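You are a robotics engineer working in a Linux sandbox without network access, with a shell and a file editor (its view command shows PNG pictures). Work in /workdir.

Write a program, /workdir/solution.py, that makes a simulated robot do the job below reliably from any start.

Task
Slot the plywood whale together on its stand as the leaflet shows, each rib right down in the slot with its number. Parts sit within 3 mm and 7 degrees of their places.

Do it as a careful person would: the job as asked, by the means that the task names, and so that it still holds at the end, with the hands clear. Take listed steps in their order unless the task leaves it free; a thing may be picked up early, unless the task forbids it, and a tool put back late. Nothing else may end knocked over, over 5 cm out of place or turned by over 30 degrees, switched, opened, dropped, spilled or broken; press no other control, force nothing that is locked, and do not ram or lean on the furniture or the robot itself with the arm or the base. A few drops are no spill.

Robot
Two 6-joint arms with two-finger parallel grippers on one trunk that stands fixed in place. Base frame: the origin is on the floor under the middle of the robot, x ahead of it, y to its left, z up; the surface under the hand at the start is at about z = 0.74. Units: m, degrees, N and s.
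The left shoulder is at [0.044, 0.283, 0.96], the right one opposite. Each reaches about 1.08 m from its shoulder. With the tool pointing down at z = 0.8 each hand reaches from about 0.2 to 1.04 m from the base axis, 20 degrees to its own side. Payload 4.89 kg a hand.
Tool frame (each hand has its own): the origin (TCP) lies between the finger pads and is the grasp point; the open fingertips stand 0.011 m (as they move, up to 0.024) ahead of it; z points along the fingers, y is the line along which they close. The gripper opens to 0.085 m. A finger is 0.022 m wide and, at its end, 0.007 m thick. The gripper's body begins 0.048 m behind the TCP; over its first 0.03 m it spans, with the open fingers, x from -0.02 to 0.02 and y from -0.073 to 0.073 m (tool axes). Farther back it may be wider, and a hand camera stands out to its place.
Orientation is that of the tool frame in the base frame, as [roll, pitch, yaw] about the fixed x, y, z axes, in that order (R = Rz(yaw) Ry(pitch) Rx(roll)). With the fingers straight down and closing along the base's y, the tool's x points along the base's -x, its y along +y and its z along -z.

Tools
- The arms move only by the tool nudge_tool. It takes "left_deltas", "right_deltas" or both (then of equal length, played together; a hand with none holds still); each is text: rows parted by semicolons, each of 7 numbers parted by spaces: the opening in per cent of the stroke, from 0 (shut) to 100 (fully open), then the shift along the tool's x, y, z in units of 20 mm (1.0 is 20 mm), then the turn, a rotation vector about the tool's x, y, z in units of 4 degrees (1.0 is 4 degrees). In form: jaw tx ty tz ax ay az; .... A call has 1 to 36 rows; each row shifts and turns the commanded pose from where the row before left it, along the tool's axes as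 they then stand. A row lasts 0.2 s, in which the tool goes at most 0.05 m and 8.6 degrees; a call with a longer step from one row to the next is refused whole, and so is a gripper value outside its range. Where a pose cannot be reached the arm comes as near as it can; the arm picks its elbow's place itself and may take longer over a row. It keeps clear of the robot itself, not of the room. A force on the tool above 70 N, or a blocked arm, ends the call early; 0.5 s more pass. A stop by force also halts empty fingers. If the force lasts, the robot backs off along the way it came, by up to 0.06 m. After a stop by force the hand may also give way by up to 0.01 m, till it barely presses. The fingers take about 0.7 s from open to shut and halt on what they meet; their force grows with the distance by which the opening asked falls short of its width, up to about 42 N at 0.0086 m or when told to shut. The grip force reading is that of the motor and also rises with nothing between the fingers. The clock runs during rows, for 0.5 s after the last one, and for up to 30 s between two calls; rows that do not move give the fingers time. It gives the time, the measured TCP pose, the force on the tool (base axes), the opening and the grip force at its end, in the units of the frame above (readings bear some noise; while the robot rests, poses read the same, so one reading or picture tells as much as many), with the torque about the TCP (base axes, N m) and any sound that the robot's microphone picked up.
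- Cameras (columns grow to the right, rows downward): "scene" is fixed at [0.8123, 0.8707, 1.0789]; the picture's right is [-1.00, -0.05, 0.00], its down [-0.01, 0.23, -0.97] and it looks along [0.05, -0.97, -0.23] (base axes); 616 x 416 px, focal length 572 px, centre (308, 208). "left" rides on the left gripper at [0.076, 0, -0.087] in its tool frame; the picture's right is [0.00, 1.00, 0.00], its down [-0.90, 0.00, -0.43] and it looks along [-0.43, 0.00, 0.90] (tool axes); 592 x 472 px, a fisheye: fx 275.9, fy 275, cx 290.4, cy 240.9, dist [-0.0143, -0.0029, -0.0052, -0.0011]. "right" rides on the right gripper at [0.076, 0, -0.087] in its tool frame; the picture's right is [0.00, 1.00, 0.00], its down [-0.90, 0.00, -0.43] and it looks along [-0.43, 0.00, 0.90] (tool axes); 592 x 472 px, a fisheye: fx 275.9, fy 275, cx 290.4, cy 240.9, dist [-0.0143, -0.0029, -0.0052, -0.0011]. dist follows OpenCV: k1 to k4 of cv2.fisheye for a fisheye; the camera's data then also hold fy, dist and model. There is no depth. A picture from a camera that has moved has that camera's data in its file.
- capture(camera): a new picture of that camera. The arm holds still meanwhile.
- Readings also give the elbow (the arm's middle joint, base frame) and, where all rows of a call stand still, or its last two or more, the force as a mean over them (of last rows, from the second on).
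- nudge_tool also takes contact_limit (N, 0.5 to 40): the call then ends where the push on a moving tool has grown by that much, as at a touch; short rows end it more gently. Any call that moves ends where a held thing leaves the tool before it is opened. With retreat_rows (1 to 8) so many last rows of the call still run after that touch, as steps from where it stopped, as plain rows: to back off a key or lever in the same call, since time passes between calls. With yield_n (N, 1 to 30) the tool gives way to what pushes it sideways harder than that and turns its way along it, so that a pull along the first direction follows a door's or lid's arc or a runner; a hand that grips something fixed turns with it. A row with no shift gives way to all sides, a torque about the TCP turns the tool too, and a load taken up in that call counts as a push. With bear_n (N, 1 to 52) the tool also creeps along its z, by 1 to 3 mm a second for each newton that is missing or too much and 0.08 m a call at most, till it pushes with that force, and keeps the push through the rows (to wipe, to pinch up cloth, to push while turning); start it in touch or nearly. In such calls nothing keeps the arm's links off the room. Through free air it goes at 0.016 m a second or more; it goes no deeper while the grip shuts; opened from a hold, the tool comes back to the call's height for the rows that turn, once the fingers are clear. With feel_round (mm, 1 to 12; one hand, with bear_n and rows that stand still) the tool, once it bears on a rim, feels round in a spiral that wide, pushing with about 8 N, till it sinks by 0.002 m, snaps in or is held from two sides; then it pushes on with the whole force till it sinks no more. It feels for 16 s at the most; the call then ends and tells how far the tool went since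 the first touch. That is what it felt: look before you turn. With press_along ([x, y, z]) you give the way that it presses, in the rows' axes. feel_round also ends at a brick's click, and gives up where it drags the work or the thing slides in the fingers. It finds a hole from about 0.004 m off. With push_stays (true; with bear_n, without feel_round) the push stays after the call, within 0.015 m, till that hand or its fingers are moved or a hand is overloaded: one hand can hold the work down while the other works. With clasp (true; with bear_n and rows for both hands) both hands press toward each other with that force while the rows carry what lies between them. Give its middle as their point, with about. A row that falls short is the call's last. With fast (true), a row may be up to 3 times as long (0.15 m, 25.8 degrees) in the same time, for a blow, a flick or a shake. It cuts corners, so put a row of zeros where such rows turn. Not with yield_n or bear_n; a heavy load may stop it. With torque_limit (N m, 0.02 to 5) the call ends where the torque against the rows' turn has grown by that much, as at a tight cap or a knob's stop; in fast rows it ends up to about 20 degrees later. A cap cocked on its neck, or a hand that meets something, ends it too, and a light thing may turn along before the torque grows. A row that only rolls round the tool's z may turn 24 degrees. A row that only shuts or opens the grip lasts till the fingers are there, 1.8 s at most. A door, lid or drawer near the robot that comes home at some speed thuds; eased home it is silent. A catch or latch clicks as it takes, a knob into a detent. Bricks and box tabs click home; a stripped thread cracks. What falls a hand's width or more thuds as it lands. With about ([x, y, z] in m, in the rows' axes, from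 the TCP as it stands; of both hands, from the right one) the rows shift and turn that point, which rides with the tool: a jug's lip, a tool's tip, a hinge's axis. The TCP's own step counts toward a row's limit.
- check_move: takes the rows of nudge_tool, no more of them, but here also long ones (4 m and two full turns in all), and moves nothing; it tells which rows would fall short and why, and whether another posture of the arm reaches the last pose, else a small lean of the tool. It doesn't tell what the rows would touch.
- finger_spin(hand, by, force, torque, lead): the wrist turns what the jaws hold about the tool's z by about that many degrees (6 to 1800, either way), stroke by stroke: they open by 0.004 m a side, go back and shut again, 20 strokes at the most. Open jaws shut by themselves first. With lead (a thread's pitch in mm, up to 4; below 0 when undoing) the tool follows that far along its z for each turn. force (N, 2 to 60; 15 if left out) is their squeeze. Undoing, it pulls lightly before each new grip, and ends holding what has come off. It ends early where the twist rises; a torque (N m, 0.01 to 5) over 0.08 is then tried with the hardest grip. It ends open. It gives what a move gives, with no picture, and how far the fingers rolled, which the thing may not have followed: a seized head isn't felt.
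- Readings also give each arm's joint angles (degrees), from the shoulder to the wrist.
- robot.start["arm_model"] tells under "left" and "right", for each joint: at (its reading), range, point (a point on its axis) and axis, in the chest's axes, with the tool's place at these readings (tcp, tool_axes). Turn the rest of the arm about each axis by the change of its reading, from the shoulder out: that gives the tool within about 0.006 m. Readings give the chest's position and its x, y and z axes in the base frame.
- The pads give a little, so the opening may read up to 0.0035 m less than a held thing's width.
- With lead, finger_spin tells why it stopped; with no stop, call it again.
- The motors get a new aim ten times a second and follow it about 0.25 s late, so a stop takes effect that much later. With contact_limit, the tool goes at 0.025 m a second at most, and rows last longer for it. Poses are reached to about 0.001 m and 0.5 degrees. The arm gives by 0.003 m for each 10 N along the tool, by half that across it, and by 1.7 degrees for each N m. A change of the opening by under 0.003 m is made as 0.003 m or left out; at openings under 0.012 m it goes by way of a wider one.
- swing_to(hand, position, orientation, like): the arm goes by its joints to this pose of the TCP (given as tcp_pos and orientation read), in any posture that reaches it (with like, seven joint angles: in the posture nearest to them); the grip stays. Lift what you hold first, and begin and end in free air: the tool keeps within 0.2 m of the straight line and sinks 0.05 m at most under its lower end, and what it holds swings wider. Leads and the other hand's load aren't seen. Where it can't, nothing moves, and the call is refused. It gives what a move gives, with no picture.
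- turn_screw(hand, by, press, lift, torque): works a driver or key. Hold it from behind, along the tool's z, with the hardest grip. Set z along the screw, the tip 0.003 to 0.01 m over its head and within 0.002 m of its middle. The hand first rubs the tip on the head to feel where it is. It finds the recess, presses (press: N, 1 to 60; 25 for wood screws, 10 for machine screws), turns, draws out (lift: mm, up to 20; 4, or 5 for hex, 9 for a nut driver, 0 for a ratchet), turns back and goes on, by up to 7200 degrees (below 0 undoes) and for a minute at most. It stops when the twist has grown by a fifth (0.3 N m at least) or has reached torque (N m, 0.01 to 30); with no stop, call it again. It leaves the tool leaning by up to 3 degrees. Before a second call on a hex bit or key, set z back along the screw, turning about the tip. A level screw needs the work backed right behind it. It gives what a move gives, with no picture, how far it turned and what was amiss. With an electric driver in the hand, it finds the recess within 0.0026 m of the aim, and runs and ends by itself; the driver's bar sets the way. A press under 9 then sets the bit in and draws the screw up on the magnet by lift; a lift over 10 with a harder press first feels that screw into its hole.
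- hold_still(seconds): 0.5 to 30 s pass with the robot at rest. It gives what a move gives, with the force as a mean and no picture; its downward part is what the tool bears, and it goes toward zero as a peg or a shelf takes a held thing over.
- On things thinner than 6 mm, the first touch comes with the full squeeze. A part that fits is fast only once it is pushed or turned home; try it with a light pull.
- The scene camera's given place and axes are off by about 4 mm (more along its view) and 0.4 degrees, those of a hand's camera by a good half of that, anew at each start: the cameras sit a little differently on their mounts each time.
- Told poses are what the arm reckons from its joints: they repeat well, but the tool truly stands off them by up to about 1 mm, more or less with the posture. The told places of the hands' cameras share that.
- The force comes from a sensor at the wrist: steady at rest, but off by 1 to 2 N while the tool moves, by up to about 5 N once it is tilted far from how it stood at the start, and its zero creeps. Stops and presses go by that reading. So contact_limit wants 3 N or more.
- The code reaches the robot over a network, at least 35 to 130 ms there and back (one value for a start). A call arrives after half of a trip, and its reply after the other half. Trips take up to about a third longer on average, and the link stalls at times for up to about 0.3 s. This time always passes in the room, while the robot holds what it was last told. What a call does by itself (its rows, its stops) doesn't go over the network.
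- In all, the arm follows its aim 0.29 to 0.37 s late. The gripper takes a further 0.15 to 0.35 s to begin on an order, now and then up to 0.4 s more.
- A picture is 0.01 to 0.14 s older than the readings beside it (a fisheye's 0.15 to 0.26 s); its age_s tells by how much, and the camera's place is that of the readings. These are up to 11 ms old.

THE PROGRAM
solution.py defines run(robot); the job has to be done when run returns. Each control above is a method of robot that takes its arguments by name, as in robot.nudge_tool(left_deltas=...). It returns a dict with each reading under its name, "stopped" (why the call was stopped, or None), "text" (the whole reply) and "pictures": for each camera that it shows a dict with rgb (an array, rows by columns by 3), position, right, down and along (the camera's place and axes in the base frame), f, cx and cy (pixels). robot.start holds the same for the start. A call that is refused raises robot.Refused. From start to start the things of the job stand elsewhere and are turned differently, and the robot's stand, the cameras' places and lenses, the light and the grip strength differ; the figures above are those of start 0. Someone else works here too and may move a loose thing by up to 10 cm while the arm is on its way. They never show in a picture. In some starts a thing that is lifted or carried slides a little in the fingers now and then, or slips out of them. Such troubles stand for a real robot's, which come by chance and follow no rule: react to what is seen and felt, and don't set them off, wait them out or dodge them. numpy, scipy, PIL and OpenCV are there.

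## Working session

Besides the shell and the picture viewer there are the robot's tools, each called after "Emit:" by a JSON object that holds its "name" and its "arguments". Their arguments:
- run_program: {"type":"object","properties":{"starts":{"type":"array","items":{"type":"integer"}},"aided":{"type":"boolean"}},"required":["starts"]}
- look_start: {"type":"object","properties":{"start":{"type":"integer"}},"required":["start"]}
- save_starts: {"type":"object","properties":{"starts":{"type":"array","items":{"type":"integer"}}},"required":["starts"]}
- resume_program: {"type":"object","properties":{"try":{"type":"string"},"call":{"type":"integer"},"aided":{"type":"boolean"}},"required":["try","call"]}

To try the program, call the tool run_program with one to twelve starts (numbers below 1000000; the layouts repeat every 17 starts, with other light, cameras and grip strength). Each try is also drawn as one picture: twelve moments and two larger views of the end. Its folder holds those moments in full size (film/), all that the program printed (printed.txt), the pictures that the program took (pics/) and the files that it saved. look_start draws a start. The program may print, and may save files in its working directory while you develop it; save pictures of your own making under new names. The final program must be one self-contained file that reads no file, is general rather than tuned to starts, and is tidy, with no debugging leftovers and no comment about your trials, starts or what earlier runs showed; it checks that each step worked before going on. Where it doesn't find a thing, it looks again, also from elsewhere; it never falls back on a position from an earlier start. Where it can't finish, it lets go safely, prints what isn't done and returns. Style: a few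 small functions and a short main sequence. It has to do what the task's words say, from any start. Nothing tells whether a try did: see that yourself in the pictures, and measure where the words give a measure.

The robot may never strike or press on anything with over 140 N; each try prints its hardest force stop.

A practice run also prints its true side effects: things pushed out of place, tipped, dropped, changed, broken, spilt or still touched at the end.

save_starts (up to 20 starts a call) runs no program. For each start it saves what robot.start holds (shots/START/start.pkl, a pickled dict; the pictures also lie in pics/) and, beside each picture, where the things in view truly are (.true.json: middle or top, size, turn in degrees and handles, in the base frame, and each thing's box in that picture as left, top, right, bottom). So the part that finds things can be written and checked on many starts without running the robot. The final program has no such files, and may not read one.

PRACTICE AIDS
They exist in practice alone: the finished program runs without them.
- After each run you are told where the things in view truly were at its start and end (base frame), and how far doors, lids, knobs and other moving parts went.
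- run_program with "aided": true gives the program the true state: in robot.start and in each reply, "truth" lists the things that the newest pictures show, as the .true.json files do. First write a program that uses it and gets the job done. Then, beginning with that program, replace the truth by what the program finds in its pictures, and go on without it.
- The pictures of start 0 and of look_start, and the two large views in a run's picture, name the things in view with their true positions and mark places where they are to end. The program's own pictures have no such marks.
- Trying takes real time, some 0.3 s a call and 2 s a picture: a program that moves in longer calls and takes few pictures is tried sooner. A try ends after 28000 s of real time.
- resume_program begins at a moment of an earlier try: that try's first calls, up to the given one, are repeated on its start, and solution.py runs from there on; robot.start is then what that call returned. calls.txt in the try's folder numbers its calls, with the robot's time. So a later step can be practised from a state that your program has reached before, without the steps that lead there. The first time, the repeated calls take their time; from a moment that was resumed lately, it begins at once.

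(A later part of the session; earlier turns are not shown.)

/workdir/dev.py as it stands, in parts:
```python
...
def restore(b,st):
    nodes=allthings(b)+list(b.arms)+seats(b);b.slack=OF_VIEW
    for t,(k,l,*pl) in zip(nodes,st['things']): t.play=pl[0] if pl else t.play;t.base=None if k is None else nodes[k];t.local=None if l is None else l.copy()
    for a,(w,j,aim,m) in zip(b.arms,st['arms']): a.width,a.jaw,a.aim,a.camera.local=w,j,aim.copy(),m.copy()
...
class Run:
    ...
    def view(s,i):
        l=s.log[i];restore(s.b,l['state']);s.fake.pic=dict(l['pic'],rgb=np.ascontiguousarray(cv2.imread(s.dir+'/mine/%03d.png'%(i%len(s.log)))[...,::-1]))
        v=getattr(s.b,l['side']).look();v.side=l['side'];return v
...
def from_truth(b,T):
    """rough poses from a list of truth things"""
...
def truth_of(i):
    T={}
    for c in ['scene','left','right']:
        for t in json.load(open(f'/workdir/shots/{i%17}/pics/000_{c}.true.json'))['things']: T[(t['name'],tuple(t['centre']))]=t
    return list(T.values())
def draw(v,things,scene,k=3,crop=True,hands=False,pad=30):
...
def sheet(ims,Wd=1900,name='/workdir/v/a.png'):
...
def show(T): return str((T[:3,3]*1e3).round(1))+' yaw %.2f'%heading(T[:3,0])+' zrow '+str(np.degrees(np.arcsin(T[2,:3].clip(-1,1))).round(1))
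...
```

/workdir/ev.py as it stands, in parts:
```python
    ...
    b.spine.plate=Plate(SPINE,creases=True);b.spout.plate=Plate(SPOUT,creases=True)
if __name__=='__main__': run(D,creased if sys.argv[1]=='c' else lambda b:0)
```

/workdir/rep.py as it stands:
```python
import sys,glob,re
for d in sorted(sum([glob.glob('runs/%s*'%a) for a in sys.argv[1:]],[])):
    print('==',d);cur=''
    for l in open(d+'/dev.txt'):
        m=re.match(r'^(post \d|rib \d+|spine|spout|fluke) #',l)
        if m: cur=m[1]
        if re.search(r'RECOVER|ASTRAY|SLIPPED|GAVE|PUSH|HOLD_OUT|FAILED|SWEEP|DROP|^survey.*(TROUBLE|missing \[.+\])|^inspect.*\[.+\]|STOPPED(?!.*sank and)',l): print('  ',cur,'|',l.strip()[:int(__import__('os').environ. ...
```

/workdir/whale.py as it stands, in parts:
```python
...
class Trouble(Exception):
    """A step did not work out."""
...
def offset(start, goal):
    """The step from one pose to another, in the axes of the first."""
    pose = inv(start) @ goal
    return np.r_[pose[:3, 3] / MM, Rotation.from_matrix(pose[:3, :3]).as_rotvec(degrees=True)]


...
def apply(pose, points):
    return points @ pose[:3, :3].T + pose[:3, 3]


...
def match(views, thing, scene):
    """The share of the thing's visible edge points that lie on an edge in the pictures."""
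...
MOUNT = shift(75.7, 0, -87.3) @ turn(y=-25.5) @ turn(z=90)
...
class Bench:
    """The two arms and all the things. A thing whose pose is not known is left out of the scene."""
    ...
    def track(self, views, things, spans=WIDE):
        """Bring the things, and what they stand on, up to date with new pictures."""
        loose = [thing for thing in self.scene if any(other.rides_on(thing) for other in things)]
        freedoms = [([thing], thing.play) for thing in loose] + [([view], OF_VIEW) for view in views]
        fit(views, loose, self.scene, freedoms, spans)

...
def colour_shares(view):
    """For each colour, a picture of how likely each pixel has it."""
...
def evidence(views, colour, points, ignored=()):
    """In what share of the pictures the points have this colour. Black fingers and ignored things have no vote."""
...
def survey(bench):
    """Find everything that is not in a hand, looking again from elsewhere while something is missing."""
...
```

Emit:
{"name": "run_program", "arguments": {"starts": [130,114,115,116,117,118,119,120,121,123], "aided": true}}

```text
start 130: the program ran to its end; ended at 1323 s after 611 calls; force stops 0; side effects: none; picture: runs/045_start130/film.png
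truly, at the start (base frame, m): whale stand middle [0.76, 0.037, 0.752], turned -73.0 degrees; forked post middle [0.699, 0.37, 0.788], turned 5.0 degrees; forked post middle [0.681, -0.204, 0.788], turned -1.0 degrees; whale spine middle [0.939, 0.107, 0.798], turned -90.0 degrees; whale rib middle [0.851, 0.361, 0.793], turned 5.0 degrees; whale rib middle [0.829, -0.295, 0.791], turned -1.0 degrees; whale rib middle [0.756, -0.195, 0.788], turned -1.0 degrees; whale rib middle [0.785, 0.254, 0.785], turned 5.0 degrees; whale rib middle [0.831, -0.187, 0.782], turned -1.0 degrees; whale rib middle [0.86, 0.253, 0.778], turned 5.0 degrees; whale rib middle [0.754, -0.3, 0.775], turned -1.0 degrees; whale rib middle [0.776, 0.359, 0.771], turned 5.0 degrees; whale rib middle [0.679, -0.294, 0.768], turned -1.0 degrees; whale rib middle [0.706, 0.297, 0.764], turned 5.0 degrees; water spout middle [0.712, 0.231, 0.779], turned 5.0 degrees; tail fluke middle [1.045, -0.169, 0.757], turned 23.0 degrees
truly, at the end (base frame, m): whale stand middle [0.76, 0.037, 0.752], turned -73.0 degrees; forked post middle [0.733, 0.124, 0.792], turned -73.0 degrees; forked post middle [0.786, -0.05, 0.792], turned -73.0 degrees; whale spine middle [0.765, 0.022, 0.849], turned -73.0 degrees; whale rib middle [0.73, 0.136, 0.839], turned -73.0 degrees; whale rib middle [0.737, 0.112, 0.838], turned 107.0 degrees; whale rib middle [0.745, 0.087, 0.835], turned -71.0 degrees; whale rib middle [0.752, 0.062, 0.832], turned -73.0 degrees; whale rib middle [0.76, 0.037, 0.829], turned -73.0 degrees; whale rib middle [0.767, 0.012, 0.828], turned -73.0 degrees; whale rib middle [0.775, -0.013, 0.828], turned -73.0 degrees; whale rib middle [0.783, -0.038, 0.831], turned -74.0 degrees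; whale rib middle [0.79, -0.062, 0.835], turned -73.0 degrees; whale rib middle [0.798, -0.088, 0.842], turned 107.0 degrees; water spout middle [0.722, 0.163, 0.886], turned 107.0 degrees; tail fluke middle [0.816, -0.149, 0.893], turned -73.0 degrees
spout: it has slipped out of the fingers
spout: the left arm did not get there: fell short
fluke: the fingers did not get hold of it
fluke: the fluke is not where it was
The whale is slotted together.

start 114: the program ran to its end; ended at 1086 s after 488 calls; force stops 0; side effects: none; picture: runs/045_start114/film.png
truly, at the start (base frame, m): whale stand middle [0.873, -0.108, 0.752], turned -88.0 degrees; forked post middle [0.752, 0.226, 0.788], turned -1.0 degrees; forked post middle [0.753, -0.404, 0.788], turned 18.0 degrees; whale spine middle [0.975, -0.059, 0.798], turned -93.0 degrees; whale rib middle [0.902, 0.201, 0.793], turned -1.0 degrees; whale rib middle [0.923, -0.44, 0.791], turned 18.0 degrees; whale rib middle [0.821, -0.371, 0.788], turned 18.0 degrees; whale rib middle [0.825, 0.102, 0.785], turned -1.0 degrees; whale rib middle [0.889, -0.338, 0.782], turned 18.0 degrees; whale rib middle [0.9, 0.092, 0.778], turned -1.0 degrees; whale rib middle [0.854, -0.47, 0.775], turned 18.0 degrees; whale rib middle [0.827, 0.207, 0.771], turned -1.0 degrees; whale rib middle [0.781, -0.489, 0.768], turned 18.0 degrees; whale rib middle [0.751, 0.153, 0.764], turned -1.0 degrees; water spout middle [0.749, 0.086, 0.779], turned -1.0 degrees; tail fluke middle [1.068, -0.439, 0.757], turned -6.0 degrees
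truly, at the end (base frame, m): whale stand middle [0.873, -0.108, 0.752], turned -88.0 degrees; forked post middle [0.871, -0.017, 0.792], turned -88.0 degrees; forked post middle [0.876, -0.199, 0.792], turned -88.0 degrees; whale spine middle [0.874, -0.124, 0.849], turned -88.0 degrees; whale rib middle [0.87, -0.004, 0.839], turned -88.0 degrees; whale rib middle [0.871, -0.03, 0.838], turned 92.0 degrees; whale rib middle [0.872, -0.056, 0.835], turned 92.0 degrees; whale rib middle [0.873, -0.082, 0.832], turned 92.0 degrees; whale rib middle [0.873, -0.108, 0.829], turned -89.0 degrees; whale rib middle [0.874, -0.134, 0.828], turned 93.0 degrees; whale rib middle [0.875, -0.16, 0.828], turned -89.0 degrees; whale rib middle [0.875, -0.186, 0.831], turned 92.0 degrees; whale rib middle [0.876, -0.212, 0.835], turned 90.0 degrees; whale rib middle [0.877, -0.238, 0.842], turned -89.0 degrees; water spout middle [0.869, 0.024, 0.886], turned -88.0 degrees; tail fluke middle [0.878, -0.302, 0.893], turned -88.0 degrees
The whale is slotted together.

start 115: the program ran to its end; ended at 1109 s after 490 calls; force stops 0; side effects: none; picture: runs/045_start115/film.png
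truly, at the start (base frame, m): whale stand middle [0.847, -0.05, 0.752], turned -92.0 degrees; forked post middle [0.789, 0.286, 0.788], turned -4.0 degrees; forked post middle [0.71, -0.264, 0.788], turned -3.0 degrees; whale spine middle [0.99, -0.074, 0.798], turned -90.0 degrees; whale rib middle [0.937, 0.253, 0.793], turned -4.0 degrees; whale rib middle [0.856, -0.359, 0.791], turned -3.0 degrees; whale rib middle [0.786, -0.258, 0.788], turned -3.0 degrees; whale rib middle [0.856, 0.158, 0.785], turned -4.0 degrees; whale rib middle [0.861, -0.252, 0.782], turned -3.0 degrees; whale rib middle [0.93, 0.145, 0.778], turned -4.0 degrees; whale rib middle [0.781, -0.362, 0.775], turned -3.0 degrees; whale rib middle [0.863, 0.263, 0.771], turned -4.0 degrees; whale rib middle [0.706, -0.354, 0.768], turned -3.0 degrees; whale rib middle [0.784, 0.213, 0.764], turned -4.0 degrees; water spout middle [0.78, 0.146, 0.779], turned -4.0 degrees; tail fluke middle [0.951, -0.389, 0.757], turned 23.0 degrees
truly, at the end (base frame, m): whale stand middle [0.847, -0.05, 0.752], turned -92.0 degrees; forked post middle [0.851, 0.04, 0.792], turned -92.0 degrees; forked post middle [0.844, -0.141, 0.792], turned -92.0 degrees; whale spine middle [0.847, -0.066, 0.849], turned -92.0 degrees; whale rib middle [0.851, 0.053, 0.839], turned 88.0 degrees; whale rib middle [0.85, 0.027, 0.838], turned -92.0 degrees; whale rib middle [0.849, 0.001, 0.835], turned -92.0 degrees; whale rib middle [0.849, -0.025, 0.832], turned 89.0 degrees; whale rib middle [0.847, -0.051, 0.829], turned -93.0 degrees; whale rib middle [0.847, -0.076, 0.828], turned 90.0 degrees; whale rib middle [0.846, -0.102, 0.828], turned -92.0 degrees; whale rib middle [0.845, -0.128, 0.831], turned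 88.0 degrees; whale rib middle [0.844, -0.154, 0.835], turned -92.0 degrees; whale rib middle [0.843, -0.18, 0.842], turned 88.0 degrees; water spout middle [0.852, 0.082, 0.886], turned 88.0 degrees; tail fluke middle [0.841, -0.244, 0.893], turned -92.0 degrees
The whale is slotted together.

start 116: the program did not end by itself; ended at 467 s after 190 calls; force stops 0; side effects: none; picture: runs/045_start116/film.png
truly, at the start (base frame, m): whale stand middle [0.796, 0.113, 0.752], turned -68.0 degrees; forked post middle [0.672, 0.48, 0.788], turned -1.0 degrees; forked post middle [0.64, -0.158, 0.788], turned -1.0 degrees; whale spine middle [0.955, 0.139, 0.798], turned -94.0 degrees; whale rib middle [0.821, 0.453, 0.793], turned -1.0 degrees; whale rib middle [0.788, -0.249, 0.791], turned -1.0 degrees; whale rib middle [0.715, -0.15, 0.788], turned -1.0 degrees; whale rib middle [0.744, 0.355, 0.785], turned -1.0 degrees; whale rib middle [0.79, -0.141, 0.782], turned -1.0 degrees; whale rib middle [0.819, 0.345, 0.778], turned -1.0 degrees; whale rib middle [0.713, -0.255, 0.775], turned -1.0 degrees; whale rib middle [0.746, 0.46, 0.771], turned -1.0 degrees; whale rib middle [0.638, -0.248, 0.768], turned -1.0 degrees; whale rib middle [0.67, 0.407, 0.764], turned -1.0 degrees; water spout middle [0.668, 0.34, 0.779], turned -1.0 degrees; tail fluke middle [0.898, -0.181, 0.757], turned 23.0 degrees
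truly, at the end (base frame, m): whale stand middle [0.796, 0.113, 0.752], turned -68.0 degrees; forked post middle [0.672, 0.48, 0.788], turned -1.0 degrees; forked post middle [0.64, -0.158, 0.788], turned -1.0 degrees; whale spine middle [0.955, 0.139, 0.798], turned -94.0 degrees; whale rib middle [0.821, 0.453, 0.793], turned -1.0 degrees; whale rib middle [0.788, -0.249, 0.791], turned -1.0 degrees; whale rib middle [0.715, -0.15, 0.788], turned -1.0 degrees; whale rib middle [0.744, 0.355, 0.785], turned -1.0 degrees; whale rib middle [0.79, -0.141, 0.782], turned -1.0 degrees; whale rib middle [0.819, 0.345, 0.778], turned -1.0 degrees; whale rib middle [0.713, -0.255, 0.775], turned -1.0 degrees; whale rib middle [0.746, 0.46, 0.771], turned -1.0 degrees; whale rib middle [0.638, -0.248, 0.768], turned -1.0 degrees; whale rib middle [0.67, 0.407, 0.764], turned -1.0 degrees; water spout middle [0.668, 0.34, 0.779], turned -1.0 degrees; tail fluke middle [0.898, -0.181, 0.757], turned 23.0 degrees

start 117: the program ran to its end; ended at 1160 s after 503 calls; force stops 0; side effects: none; picture: runs/045_start117/film.png
truly, at the start (base frame, m): whale stand middle [0.832, 0.041, 0.752], turned -101.0 degrees; forked post middle [0.747, 0.39, 0.788], turned 6.0 degrees; forked post middle [0.712, -0.257, 0.788], turned -1.0 degrees; whale spine middle [1.02, -0.001, 0.798], turned -89.0 degrees; whale rib middle [0.899, 0.384, 0.793], turned 6.0 degrees; whale rib middle [0.861, -0.347, 0.791], turned -1.0 degrees; whale rib middle [0.787, -0.248, 0.788], turned -1.0 degrees; whale rib middle [0.835, 0.276, 0.785], turned 6.0 degrees; whale rib middle [0.862, -0.239, 0.782], turned -1.0 degrees; whale rib middle [0.911, 0.277, 0.778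], turned 6.0 degrees; whale rib middle [0.786, -0.353, 0.775], turned -1.0 degrees; whale rib middle [0.824, 0.381, 0.771], turned 6.0 degrees; whale rib middle [0.711, -0.347, 0.768], turned -1.0 degrees; whale rib middle [0.755, 0.318, 0.764], turned 6.0 degrees; water spout middle [0.763, 0.251, 0.779], turned 6.0 degrees; tail fluke middle [0.957, -0.289, 0.757], turned -7.0 degrees
truly, at the end (base frame, m): whale stand middle [0.832, 0.041, 0.752], turned -101.0 degrees; forked post middle [0.85, 0.13, 0.792], turned -101.0 degrees; forked post middle [0.815, -0.048, 0.792], turned -101.0 degrees; whale spine middle [0.829, 0.025, 0.849], turned -101.0 degrees; whale rib middle [0.853, 0.143, 0.839], turned 79.0 degrees; whale rib middle [0.848, 0.118, 0.838], turned 78.0 degrees; whale rib middle [0.843, 0.092, 0.835], turned -104.0 degrees; whale rib middle [0.838, 0.067, 0.832], turned 78.0 degrees; whale rib middle [0.833, 0.041, 0.829], turned 79.0 degrees; whale rib middle [0.828, 0.016, 0.828], turned 78.0 degrees; whale rib middle [0.822, -0.01, 0.828], turned -101.0 degrees; whale rib middle [0.817, -0.035, 0.831], turned 79.0 degrees; whale rib middle [0.812, -0.061, 0.835], turned -101.0 degrees; whale rib middle [0.807, -0.086, 0.842], turned 79.0 degrees; water spout middle [0.858, 0.171, 0.886], turned -101.0 degrees; tail fluke middle [0.794, -0.149, 0.893], turned -101.0 degrees
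The whale is slotted together.

start 118: the program ran to its end; ended at 1119 s after 499 calls; force stops 0; side effects: none; picture: runs/045_start118/film.png
truly, at the start (base frame, m): whale stand middle [0.856, 0.044, 0.752], turned -93.0 degrees; forked post middle [0.731, 0.375, 0.788], turned 9.0 degrees; forked post middle [0.75, -0.189, 0.788], turned 5.0 degrees; whale spine middle [0.97, 0.089, 0.798], turned -97.0 degrees; whale rib middle [0.883, 0.375, 0.793], turned 9.0 degrees; whale rib middle [0.907, -0.263, 0.791], turned 5.0 degrees; whale rib middle [0.824, -0.173, 0.788], turned 5.0 degrees; whale rib middle [0.824, 0.264, 0.785], turned 9.0 degrees; whale rib middle [0.898, -0.156, 0.782], turned 5.0 degrees; whale rib middle [0.899, 0.268, 0.778], turned 9.0 degrees; whale rib middle [0.833, -0.277, 0.775], turned 5.0 degrees; whale rib middle [0.808, 0.368, 0.771], turned 9.0 degrees; whale rib middle [0.758, -0.279, 0.768], turned 5.0 degrees; whale rib middle [0.742, 0.303, 0.764], turned 9.0 degrees; water spout middle [0.752, 0.236, 0.779], turned 9.0 degrees; tail fluke middle [0.994, -0.255, 0.757], turned -5.0 degrees
truly, at the end (base frame, m): whale stand middle [0.856, 0.044, 0.752], turned -93.0 degrees; forked post middle [0.861, 0.135, 0.792], turned -93.0 degrees; forked post middle [0.851, -0.046, 0.792], turned -93.0 degrees; whale spine middle [0.855, 0.028, 0.849], turned -93.0 degrees; whale rib middle [0.862, 0.148, 0.839], turned 87.0 degrees; whale rib middle [0.86, 0.122, 0.838], turned 87.0 degrees; whale rib middle [0.859, 0.096, 0.835], turned -93.0 degrees; whale rib middle [0.858, 0.07, 0.832], turned 87.0 degrees; whale rib middle [0.856, 0.044, 0.829], turned -94.0 degrees; whale rib middle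 [0.855, 0.018, 0.828], turned 87.0 degrees; whale rib middle [0.853, -0.008, 0.828], turned -93.0 degrees; whale rib middle [0.852, -0.034, 0.831], turned 88.0 degrees; whale rib middle [0.85, -0.06, 0.835], turned 86.0 degrees; whale rib middle [0.849, -0.085, 0.842], turned 87.0 degrees; water spout middle [0.863, 0.176, 0.886], turned -92.0 degrees; tail fluke middle [0.846, -0.149, 0.893], turned -93.0 degrees
The whale is slotted together.

start 119: the program ran to its end; ended at 1043 s after 475 calls; force stops 0; side effects: none; picture: runs/045_start119/film.png
truly, at the start (base frame, m): whale stand middle [0.818, -0.063, 0.752], turned -94.0 degrees; forked post middle [0.736, 0.323, 0.788], turned -12.0 degrees; forked post middle [0.675, -0.324, 0.788], turned 15.0 degrees; whale spine middle [0.972, 0.002, 0.798], turned -87.0 degrees; whale rib middle [0.878, 0.269, 0.793], turned -12.0 degrees; whale rib middle [0.843, -0.369, 0.791], turned 15.0 degrees; whale rib middle [0.745, -0.295, 0.788], turned 15.0 degrees; whale rib middle [0.783, 0.187, 0.785], turned -12.0 degrees; whale rib middle [0.815, -0.266, 0.782], turned 15.0 degrees; whale rib middle [0.855, 0.163, 0.778], turned -12.0 degrees; whale rib middle [0.772, -0.396, 0.775], turned 15.0 degrees; whale rib middle [0.806, 0.29, 0.771], turned -12.0 degrees; whale rib middle [0.699, -0.411, 0.768], turned 15.0 degrees; whale rib middle [0.721, 0.252, 0.764], turned -12.0 degrees; water spout middle [0.706, 0.186, 0.779], turned -12.0 degrees; tail fluke middle [0.963, -0.313, 0.757], turned -13.0 degrees
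truly, at the end (base frame, m): whale stand middle [0.819, -0.063, 0.752], turned -94.0 degrees; forked post middle [0.825, 0.028, 0.792], turned -94.0 degrees; forked post middle [0.813, -0.154, 0.792], turned -94.0 degrees; whale spine middle [0.818, -0.079, 0.849], turned -94.0 degrees; whale rib middle [0.826, 0.041, 0.839], turned 86.0 degrees; whale rib middle [0.824, 0.015, 0.838], turned 86.0 degrees; whale rib middle [0.822, -0.011, 0.835], turned -94.0 degrees; whale rib middle [0.821, -0.037, 0.832], turned 86.0 degrees; whale rib middle [0.819, -0.063, 0.829], turned -96.0 degrees; whale rib middle [0.818, -0.089, 0.828], turned 86.0 degrees; whale rib middle [0.816, -0.115, 0.828], turned -95.0 degrees; whale rib middle [0.814, -0.141, 0.831], turned -94.0 degrees; whale rib middle [0.812, -0.167, 0.835], turned -94.0 degrees; whale rib middle [0.81, -0.193, 0.842], turned 86.0 degrees; water spout middle [0.828, 0.069, 0.886], turned -94.0 degrees; tail fluke middle [0.806, -0.256, 0.893], turned -94.0 degrees
The whale is slotted together.

start 120: the program ran to its end; ended at 1068 s after 479 calls; force stops 0; side effects: none; picture: runs/045_start120/film.png
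truly, at the start (base frame, m): whale stand middle [0.807, -0.068, 0.752], turned -84.0 degrees; forked post middle [0.683, 0.309, 0.788], turned -3.0 degrees; forked post middle [0.682, -0.389, 0.788], turned 10.0 degrees; whale spine middle [0.909, -0.015, 0.798], turned -90.0 degrees; whale rib middle [0.831, 0.278, 0.793], turned -3.0 degrees; whale rib middle [0.844, -0.451, 0.791], turned 10.0 degrees; whale rib middle [0.754, -0.367, 0.788], turned 10.0 degrees; whale rib middle [0.751, 0.182, 0.785], turned -3.0 degrees; whale rib middle [0.826, -0.345, 0.782], turned 10.0 degrees; whale rib middle [0.826, 0.17, 0.778], turned -3.0 degrees; whale rib middle [0.771, -0.47, 0.775], turned 10.0 degrees; whale rib middle [0.756, 0.287, 0.771], turned -3.0 degrees; whale rib middle [0.697, -0.478, 0.768], turned 10.0 degrees; whale rib middle [0.679, 0.236, 0.764], turned -3.0 degrees; water spout middle [0.675, 0.169, 0.779], turned -3.0 degrees; tail fluke middle [0.957, -0.387, 0.757], turned 0.0 degrees
truly, at the end (base frame, m): whale stand middle [0.807, -0.069, 0.752], turned -84.0 degrees; forked post middle [0.798, 0.022, 0.792], turned -84.0 degrees; forked post middle [0.817, -0.159, 0.792], turned -84.0 degrees; whale spine middle [0.809, -0.085, 0.849], turned -84.0 degrees; whale rib middle [0.796, 0.035, 0.839], turned -85.0 degrees; whale rib middle [0.799, 0.009, 0.838], turned 96.0 degrees; whale rib middle [0.802, -0.017, 0.835], turned -84.0 degrees; whale rib middle [0.805, -0.043, 0.832], turned 97.0 degrees; whale rib middle [0.807, -0.069, 0.829], turned -85.0 degrees; whale rib middle [0.81, -0.095, 0.828], turned 97.0 degrees; whale rib middle [0.813, -0.121, 0.828], turned -85.0 degrees; whale rib middle [0.816, -0.146, 0.831],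 turned 96.0 degrees; whale rib middle [0.819, -0.172, 0.835], turned -84.0 degrees; whale rib middle [0.822, -0.198, 0.842], turned -83.0 degrees; water spout middle [0.793, 0.062, 0.886], turned -84.0 degrees; tail fluke middle [0.828, -0.262, 0.893], turned -84.0 degrees
The whale is slotted together.

start 121: the program did not end by itself; ended at 1026 s after 450 calls; force stops 0; side effects: wh rib9 is still touched; picture: runs/045_start121/film.png
truly, at the start (base frame, m): whale stand middle [0.828, -0.021, 0.752], turned -79.0 degrees; forked post middle [0.788, 0.374, 0.788], turned 0.0 degrees; forked post middle [0.724, -0.269, 0.788], turned 5.0 degrees; whale spine middle [1.008, -0.035, 0.798], turned -78.0 degrees; whale rib middle [0.938, 0.351, 0.793], turned 0.0 degrees; whale rib middle [0.881, -0.344, 0.791], turned 5.0 degrees; whale rib middle [0.798, -0.253, 0.788], turned 5.0 degrees; whale rib middle [0.863, 0.251, 0.785], turned 0.0 degrees; whale rib middle [0.872, -0.236, 0.782], turned 5.0 degrees; whale rib middle [0.938, 0.243, 0.778], turned 0.0 degrees; whale rib middle [0.807, -0.357, 0.775], turned 5.0 degrees; whale rib middle [0.863, 0.356, 0.771], turned 0.0 degrees; whale rib middle [0.732, -0.358, 0.768], turned 5.0 degrees; whale rib middle [0.788, 0.301, 0.764], turned 0.0 degrees; water spout middle [0.788, 0.234, 0.779], turned 0.0 degrees; tail fluke middle [1.052, -0.334, 0.757], turned -30.0 degrees
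truly, at the end (base frame, m): whale stand middle [0.828, -0.021, 0.752], turned -79.0 degrees; forked post middle [0.81, 0.068, 0.792], turned -79.0 degrees; forked post middle [0.846, -0.11, 0.792], turned -79.0 degrees; whale spine middle [0.831, -0.037, 0.849], turned -79.0 degrees; whale rib middle [0.807, 0.081, 0.839], turned -79.0 degrees; whale rib middle [0.812, 0.055, 0.838], turned -79.0 degrees; whale rib middle [0.817, 0.03, 0.835], turned -81.0 degrees; whale rib middle [0.823, 0.005, 0.832], turned 101.0 degrees; whale rib middle [0.828, -0.021, 0.829], turned -79.0 degrees; whale rib middle [0.833, -0.047, 0.828], turned 101.0 degrees; whale rib middle [0.838, -0.072, 0.828], turned -79.0 degrees; whale rib middle [0.843, -0.098, 0.831], turned 102.0 degrees; whale rib middle [0.849, -0.123, 0.876], turned -79.0 degrees; whale rib middle [0.787, 0.301, 0.764], turned 0.0 degrees; water spout middle [0.787, 0.234, 0.779], turned 0.0 degrees; tail fluke middle [1.052, -0.334, 0.757], turned -30.0 degrees
rib 6: it has slipped out of the fingers

start 123: the program ran to its end; ended at 1151 s after 497 calls; force stops 0; side effects: none; picture: runs/045_start123/film.png
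truly, at the start (base frame, m): whale stand middle [0.85, -0.111, 0.752], turned -107.0 degrees; forked post middle [0.698, 0.222, 0.788], turned 19.0 degrees; forked post middle [0.725, -0.379, 0.788], turned -16.0 degrees; whale spine middle [0.984, -0.109, 0.798], turned -90.0 degrees; whale rib middle [0.847, 0.248, 0.793], turned 19.0 degrees; whale rib middle [0.846, -0.504, 0.791], turned -16.0 degrees; whale rib middle [0.8, -0.39, 0.788], turned -16.0 degrees; whale rib middle [0.808, 0.129, 0.785], turned 19.0 degrees; whale rib middle [0.875, -0.401, 0.782], turned -16.0 degrees; whale rib middle [0.882, 0.146, 0.778], turned 19.0 degrees; whale rib middle [0.772, -0.491, 0.775], turned -16.0 degrees; whale rib middle [0.774, 0.229, 0.771], turned 19.0 degrees; whale rib middle [0.701, -0.466, 0.768], turned -16.0 degrees; whale rib middle [0.721, 0.153, 0.764], turned 19.0 degrees; water spout middle [0.742, 0.089, 0.779], turned 19.0 degrees; tail fluke middle [1.068, -0.421, 0.757], turned 14.0 degrees
truly, at the end (base frame, m): whale stand middle [0.85, -0.111, 0.752], turned -106.0 degrees; forked post middle [0.876, -0.024, 0.792], turned -106.0 degrees; forked post middle [0.825, -0.199, 0.792], turned -106.0 degrees; whale spine middle [0.846, -0.127, 0.849], turned -106.0 degrees; whale rib middle [0.88, -0.012, 0.839], turned -106.0 degrees; whale rib middle [0.872, -0.037, 0.838], turned 74.0 degrees; whale rib middle [0.865, -0.062, 0.835], turned -107.0 degrees; whale rib middle [0.858, -0.087, 0.832], turned 75.0 degrees; whale rib middle [0.85, -0.112, 0.829], turned -107.0 degrees; whale rib middle [0.843, -0.136, 0.828], turned 73.0 degrees; whale rib middle [0.836, -0.161, 0.828], turned -108.0 degrees; whale rib middle [0.828, -0.186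, 0.831], turned 73.0 degrees; whale rib middle [0.821, -0.211, 0.835], turned 72.0 degrees; whale rib middle [0.813, -0.236, 0.842], turned -107.0 degrees; water spout middle [0.888, 0.015, 0.886], turned 73.0 degrees; tail fluke middle [0.795, -0.298, 0.893], turned -107.0 degrees
The whale is slotted together.
```

```bash
cd /workdir; for s in 116 121; do echo == $s; tail -5 runs/045_start$s/printed.txt; tail -3 runs/045_start$s/calls.txt; ls runs/045_start$s; tail -4 runs/045_start$s/dev.txt | cut -c1-200; done; W=170 python rep.py 045 | grep -v SWEEP | head -60; dmesg 2>/dev/null | tail -5; cat /sys/fs/cgroup/memory.max /sys/fs/cgroup/memory.events 2>/dev/null
```

```text
== 116
188 464.4 s capture
189 466.8 s nudge_tool
190 466.9 s capture
calls.txt
dev.txt
film
film.png
log.pkl
mine
pics
printed.txt
solution.py
  ASTRAY rib 7 [ 0.79 -0.27  0.78] 6 False
  ASTRAY rib 9 [ 0.71 -0.13  0.81] 6 False
  ASTRAY rib 9 [1.09 0.06 0.78] 4 False
  ASTRAY rib 9 [ 0.79 -0.27  0.78] 6 False
== 121
rib 6: it has slipped out of the fingers
448 1022.5 s capture
449 1022.6 s capture
450 1026.1 s nudge_tool
calls.txt
dev.txt
film
film.png
log.pkl
mine
pics
printed.txt
solution.py
  grip  right swing [-0.  1. 95.] at [-16.  25.  -0.] lean 0 spare 247 width 6 closing 90
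  confirm #440 [122, 123] rib 9 0.90/0.96 moved -0.1 0.1 0.4 0.0 -0.0 0.5  
  picked #445 right F 0.7 -1.1 -0.9 w 6.1
  confirm #449 [124, 125] rib 9 0.63/0.95 spine 0.90/0.89 moved -0.1 0.4 -0.0 -0.5 -0.1 -0.7  
== runs/045_start114
== runs/045_start115
== runs/045_start116
    | ASTRAY post 1 [ 0.79 -0.13  0.8 ] 6 False
    | ASTRAY post 1 [1.09 0.06 0.78] 4 False
    | ASTRAY post 1 [ 0.79 -0.27  0.78] 6 False
    | ASTRAY post 2 [ 0.79 -0.13  0.8 ] 6 False
    | ASTRAY post 2 [1.09 0.06 0.78] 4 False
    | ASTRAY post 2 [ 0.79 -0.27  0.78] 6 False
    | ASTRAY rib 5 [ 0.79 -0.13  0.8 ] 6 True [ 789.7 -141.1  782.3] yaw -90.99 zrow [ 0.3 89.5  0.3] match 0.84 vs truth [-0. -0.  0.]
    | ASTRAY rib 7 [ 0.71 -0.13  0.81] 6 False
    | ASTRAY rib 7 [1.09 0.06 0.78] 4 False
    | ASTRAY rib 7 [ 0.79 -0.27  0.78] 6 False
    | ASTRAY rib 9 [ 0.71 -0.13  0.81] 6 False
    | ASTRAY rib 9 [1.09 0.06 0.78] 4 False
    | ASTRAY rib 9 [ 0.79 -0.27  0.78] 6 False
== runs/045_start117
== runs/045_start118
== runs/045_start119
== runs/045_start120
== runs/045_start121
   rib 3 | SLIPPED 11.2 -24.8 -0.3 -0.2 -0.3 0.5
   rib 3 | PUSH_HOME #226 True
   rib 6 | # 299 nudge_tool STOPPED stopped in row 9 (left hand): the held thing left the tool; the commanded pose is now the measured one
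   rib 6 | RECOVER #299 it has slipped out of the fingers
   rib 6 | ASTRAY rib 6 [0.89 0.24 0.76] 6 True [878.9 251.5 763.6] yaw 143.15 zrow [-1.2 -1.1 88.4] match 0.74 vs truth [-1. -0.  1.]
   rib 6 | HOLD_OUT #348 True [699.7 119.5 929.8] yaw -150.00 zrow [-0.  60.2 29.8] [-52. -30. 126.]
== runs/045_start123
== runs/045_start130
   spout | # 427 nudge_tool STOPPED stopped in row 12 (left hand): the held thing left the tool; the commanded pose is now the measured one
   spout | RECOVER #427 it has slipped out of the fingers
   spout | ASTRAY spout [0.62 0.27 0.74] 6 True [633.6 252.  743.1] yaw -141.57 zrow [ -0.6  -0.3 -89.3] match 0.84 vs truth [-1. -0. -0.]
   spout | HOLD_OUT #476 TROUBLE the left arm did not get there: fell short [641.7 160.9 912.9] yaw 26.51 zrow [  5.5  57.1 -32.3] [-50. -29. 114.]
   spout | RECOVER #476 the left arm did not get there: fell short
   spout | HOLD_OUT #478 True [695.4 128.2 913.8] yaw 30.07 zrow [  0.1  60.3 -29.7] [-52. -30. 120.]
   fluke | GRASP FAILED #523 want 42.3 got 38.7 off 0.3 0.1 -0.0 -0.2 0.0 -0.2 F -1.9 -2.9 0.7
   fluke | RECOVER #523 the fingers did not get hold of it
   fluke | RECOVER #525 the fluke is not where it was
```

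View /workdir/v/a.png

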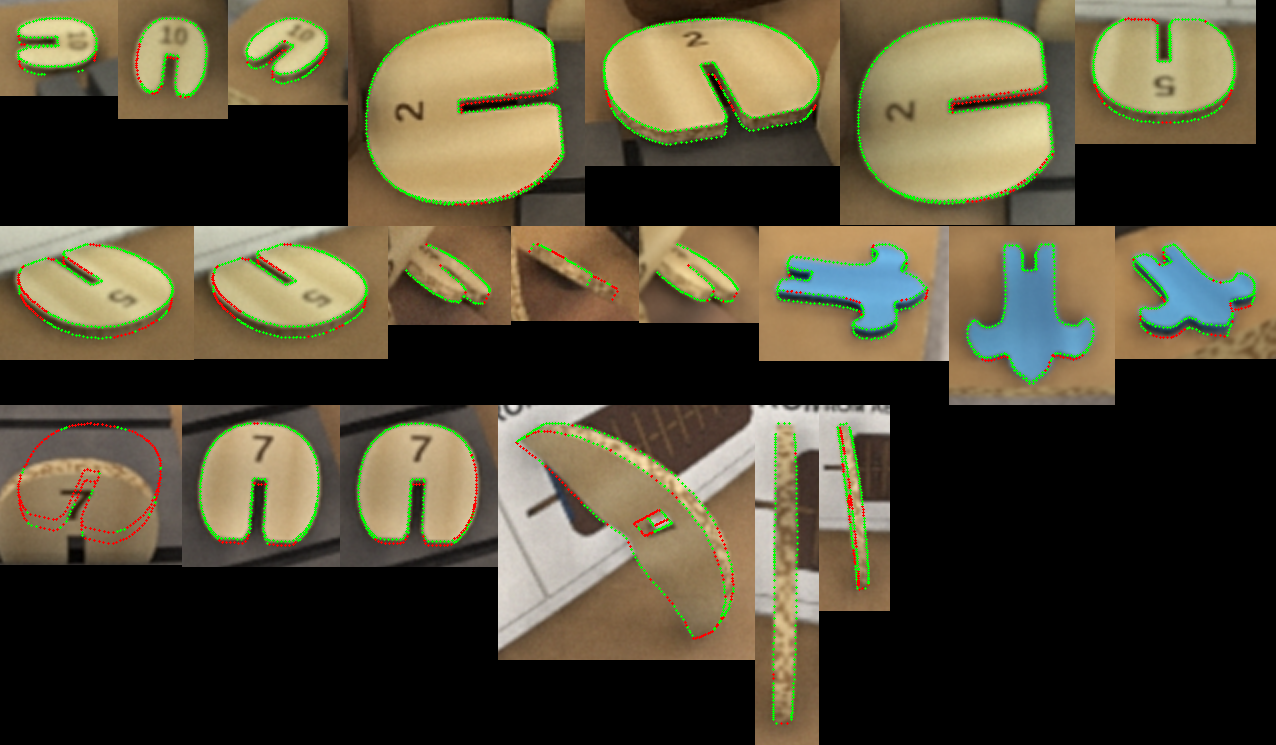

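```bash
cd /workdir && cat > t11.py <<'E'
from dev import *
R=Run('045_start116');b=R.b
V=[R.view(i) for i in range(12)]
cams=R.log[12]['state']['arms'];restore(b,R.log[12]['state'])
for v in V: v.local=v.camera.local.copy()
from_truth(b,truth_of(116));b.track(V,b.parts+[b.stand]);
for p in b.parts: print(p.name,'%.2f'%match(V,p,b.scene),'colour %.2f'%evidence(V,p.colour,apply(p.pose,p.plate.points*.6+[0,.005,0])).mean(),end=' | ')
ims=[]
for v in (V[0],V[3],V[8],V[11]):
    s=colour_shares(v);ims.append(v.picture['rgb'][::-1,::-1,::-1][150:,60:-60]);ims.append(np.uint8(255*np.dstack([s['blue']+s['pale']*.5,s['ply']+s['lit'],s['walnut']+s['grey']*.4]))[::-1,::-1][150:,60:-60])
sheet(ims,Wd=1900)
E
python t11.py
```

```text
post 1 0.84 colour 0.70 | post 2 0.89 colour 0.51 | spine 0.83 colour 0.76 | rib 1 0.88 colour 0.93 | rib 2 0.82 colour 0.89 | rib 3 0.86 colour 0.76 | rib 4 0.85 colour 0.81 | rib 5 0.85 colour 0.85 | rib 6 0.88 colour 0.86 | rib 7 0.83 colour 0.71 | rib 8 0.79 colour 0.82 | rib 9 0.95 colour 0.62 | rib 10 0.95 colour 0.27 | spout 0.88 colour 0.82 | fluke 0.83 colour 0.91 | 
```

View /workdir/v/a.png

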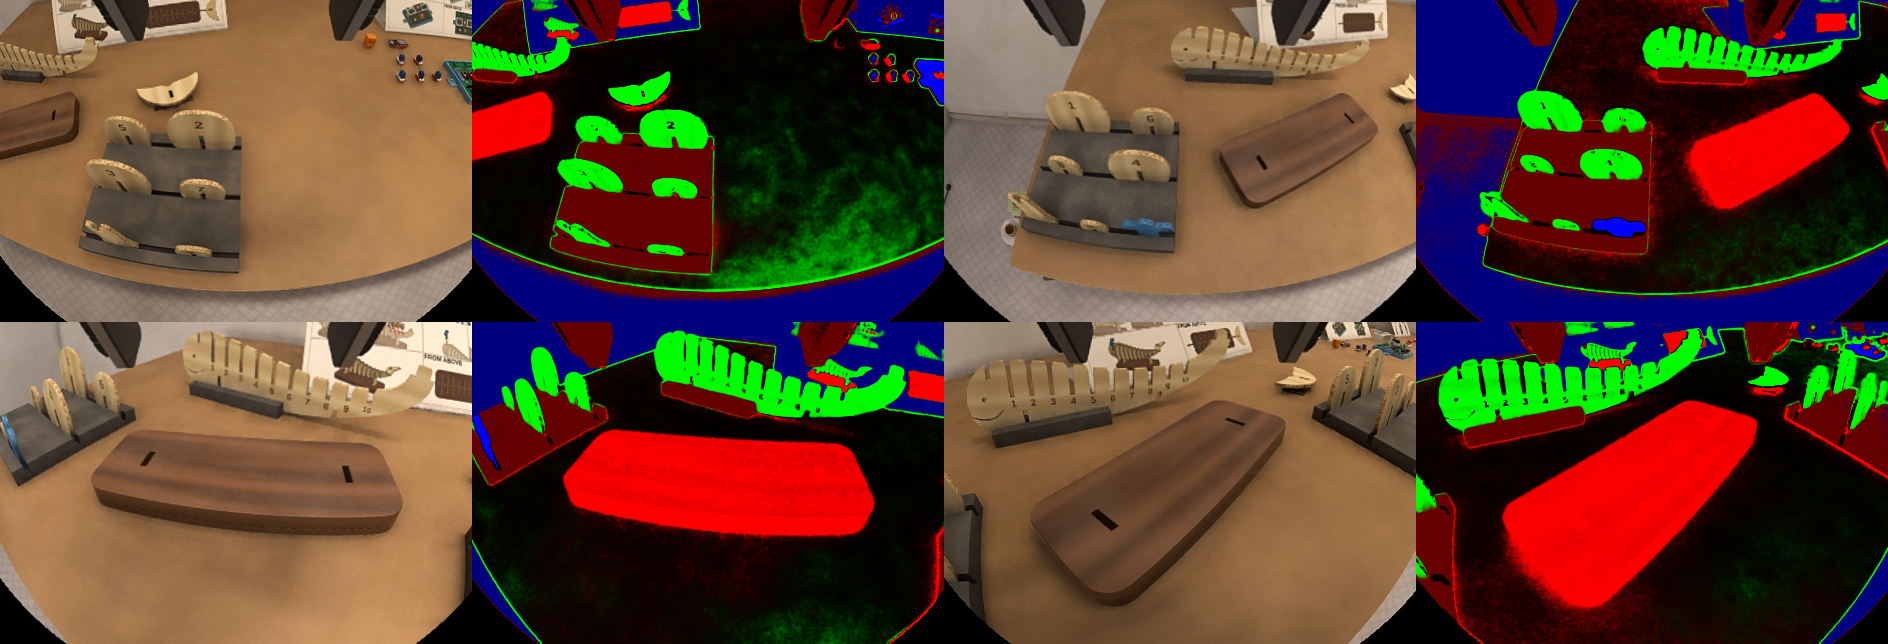

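```bash
cd /workdir && cat > t12.py <<'E'
"""replay of the first survey on recorded pictures"""
from dev import *
def replay(n,verbose=False):
    R=Run(n);V=[]
    for i in range(12): V.append(R.view(i))
    b=Bench(R.fake)
    for v in V: v.camera=getattr(b,v.side).camera;v.local=MOUNT.copy()
    sets=[V[:6],V[6:]]
    def lr(*a):
        if not sets: raise Trouble('more')
        out=sets.pop(0)
        for v in out: v.local=v.camera.local.copy()
        return out
    W.look_round=lr
    try: W.survey(b)
    except Trouble as e: pass
    t=Bench(R.fake);from_truth(t,truth_of(int(R.dir.split('start')[-1])))
    bad=[(p.name,'%.0f'%(min(norm(p.middle-q.middle) for q in t.parts if q.name.split()[0]==p.name.split()[0] and (q.name==p.name or 'post' in q.name))*1e3) if p.known else 'missing','%.2f'%match(V,p,b.scene) if p.known else '') for p in b.parts]
    print(n,[x for x in bad if verbose or x[1]=='missing' or int(x[1])>4],'worst match %.2f'%min(match(V,p,b.scene) for p in b.parts if p.known),flush=True)
    return b,V
if __name__=='__main__':
    for n in sys.argv[1:]:
        b,V=replay(n,len(sys.argv)==2)
        if len(sys.argv)==2:
            for r in b.racks: print(show(r.pose),match(V,r,b.scene))
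            print([offset(MOUNT,a.camera.local) for a in b.arms])
            sheet([draw(v,b.scene,b.scene,k=1.6,pad=10) for v in (V[0],V[3])],Wd=1900)
E
python t12.py 045_start116
```

```text
045_start116 [('post 1', 'missing', ''), ('post 2', 'missing', ''), ('spine', '0', '0.78'), ('rib 1', '1', '0.86'), ('rib 2', '724', '0.52'), ('rib 3', '521', '0.60'), ('rib 4', '0', '0.85'), ('rib 5', 'missing', ''), ('rib 6', '0', '0.84'), ('rib 7', 'missing', ''), ('rib 8', '1', '0.82'), ('rib 9', 'missing', ''), ('rib 10', 'missing', ''), ('spout', 'missing', ''), ('fluke', '1', '0.82')] worst match 0.52
[ 713.9 -200.3  746. ] yaw -1.01 zrow [-0. 90. -0.] 0.7296728
[745.4 410.1 746. ] yaw -1.37 zrow [-0. 90.  0.] 0.84686583
[array([-3.29,  4.58,  4.81,  0.03, -0.03,  0.52]), array([-0.42,  0.93,  0.91,  0.07, -0.28,  0.1 ])]
```

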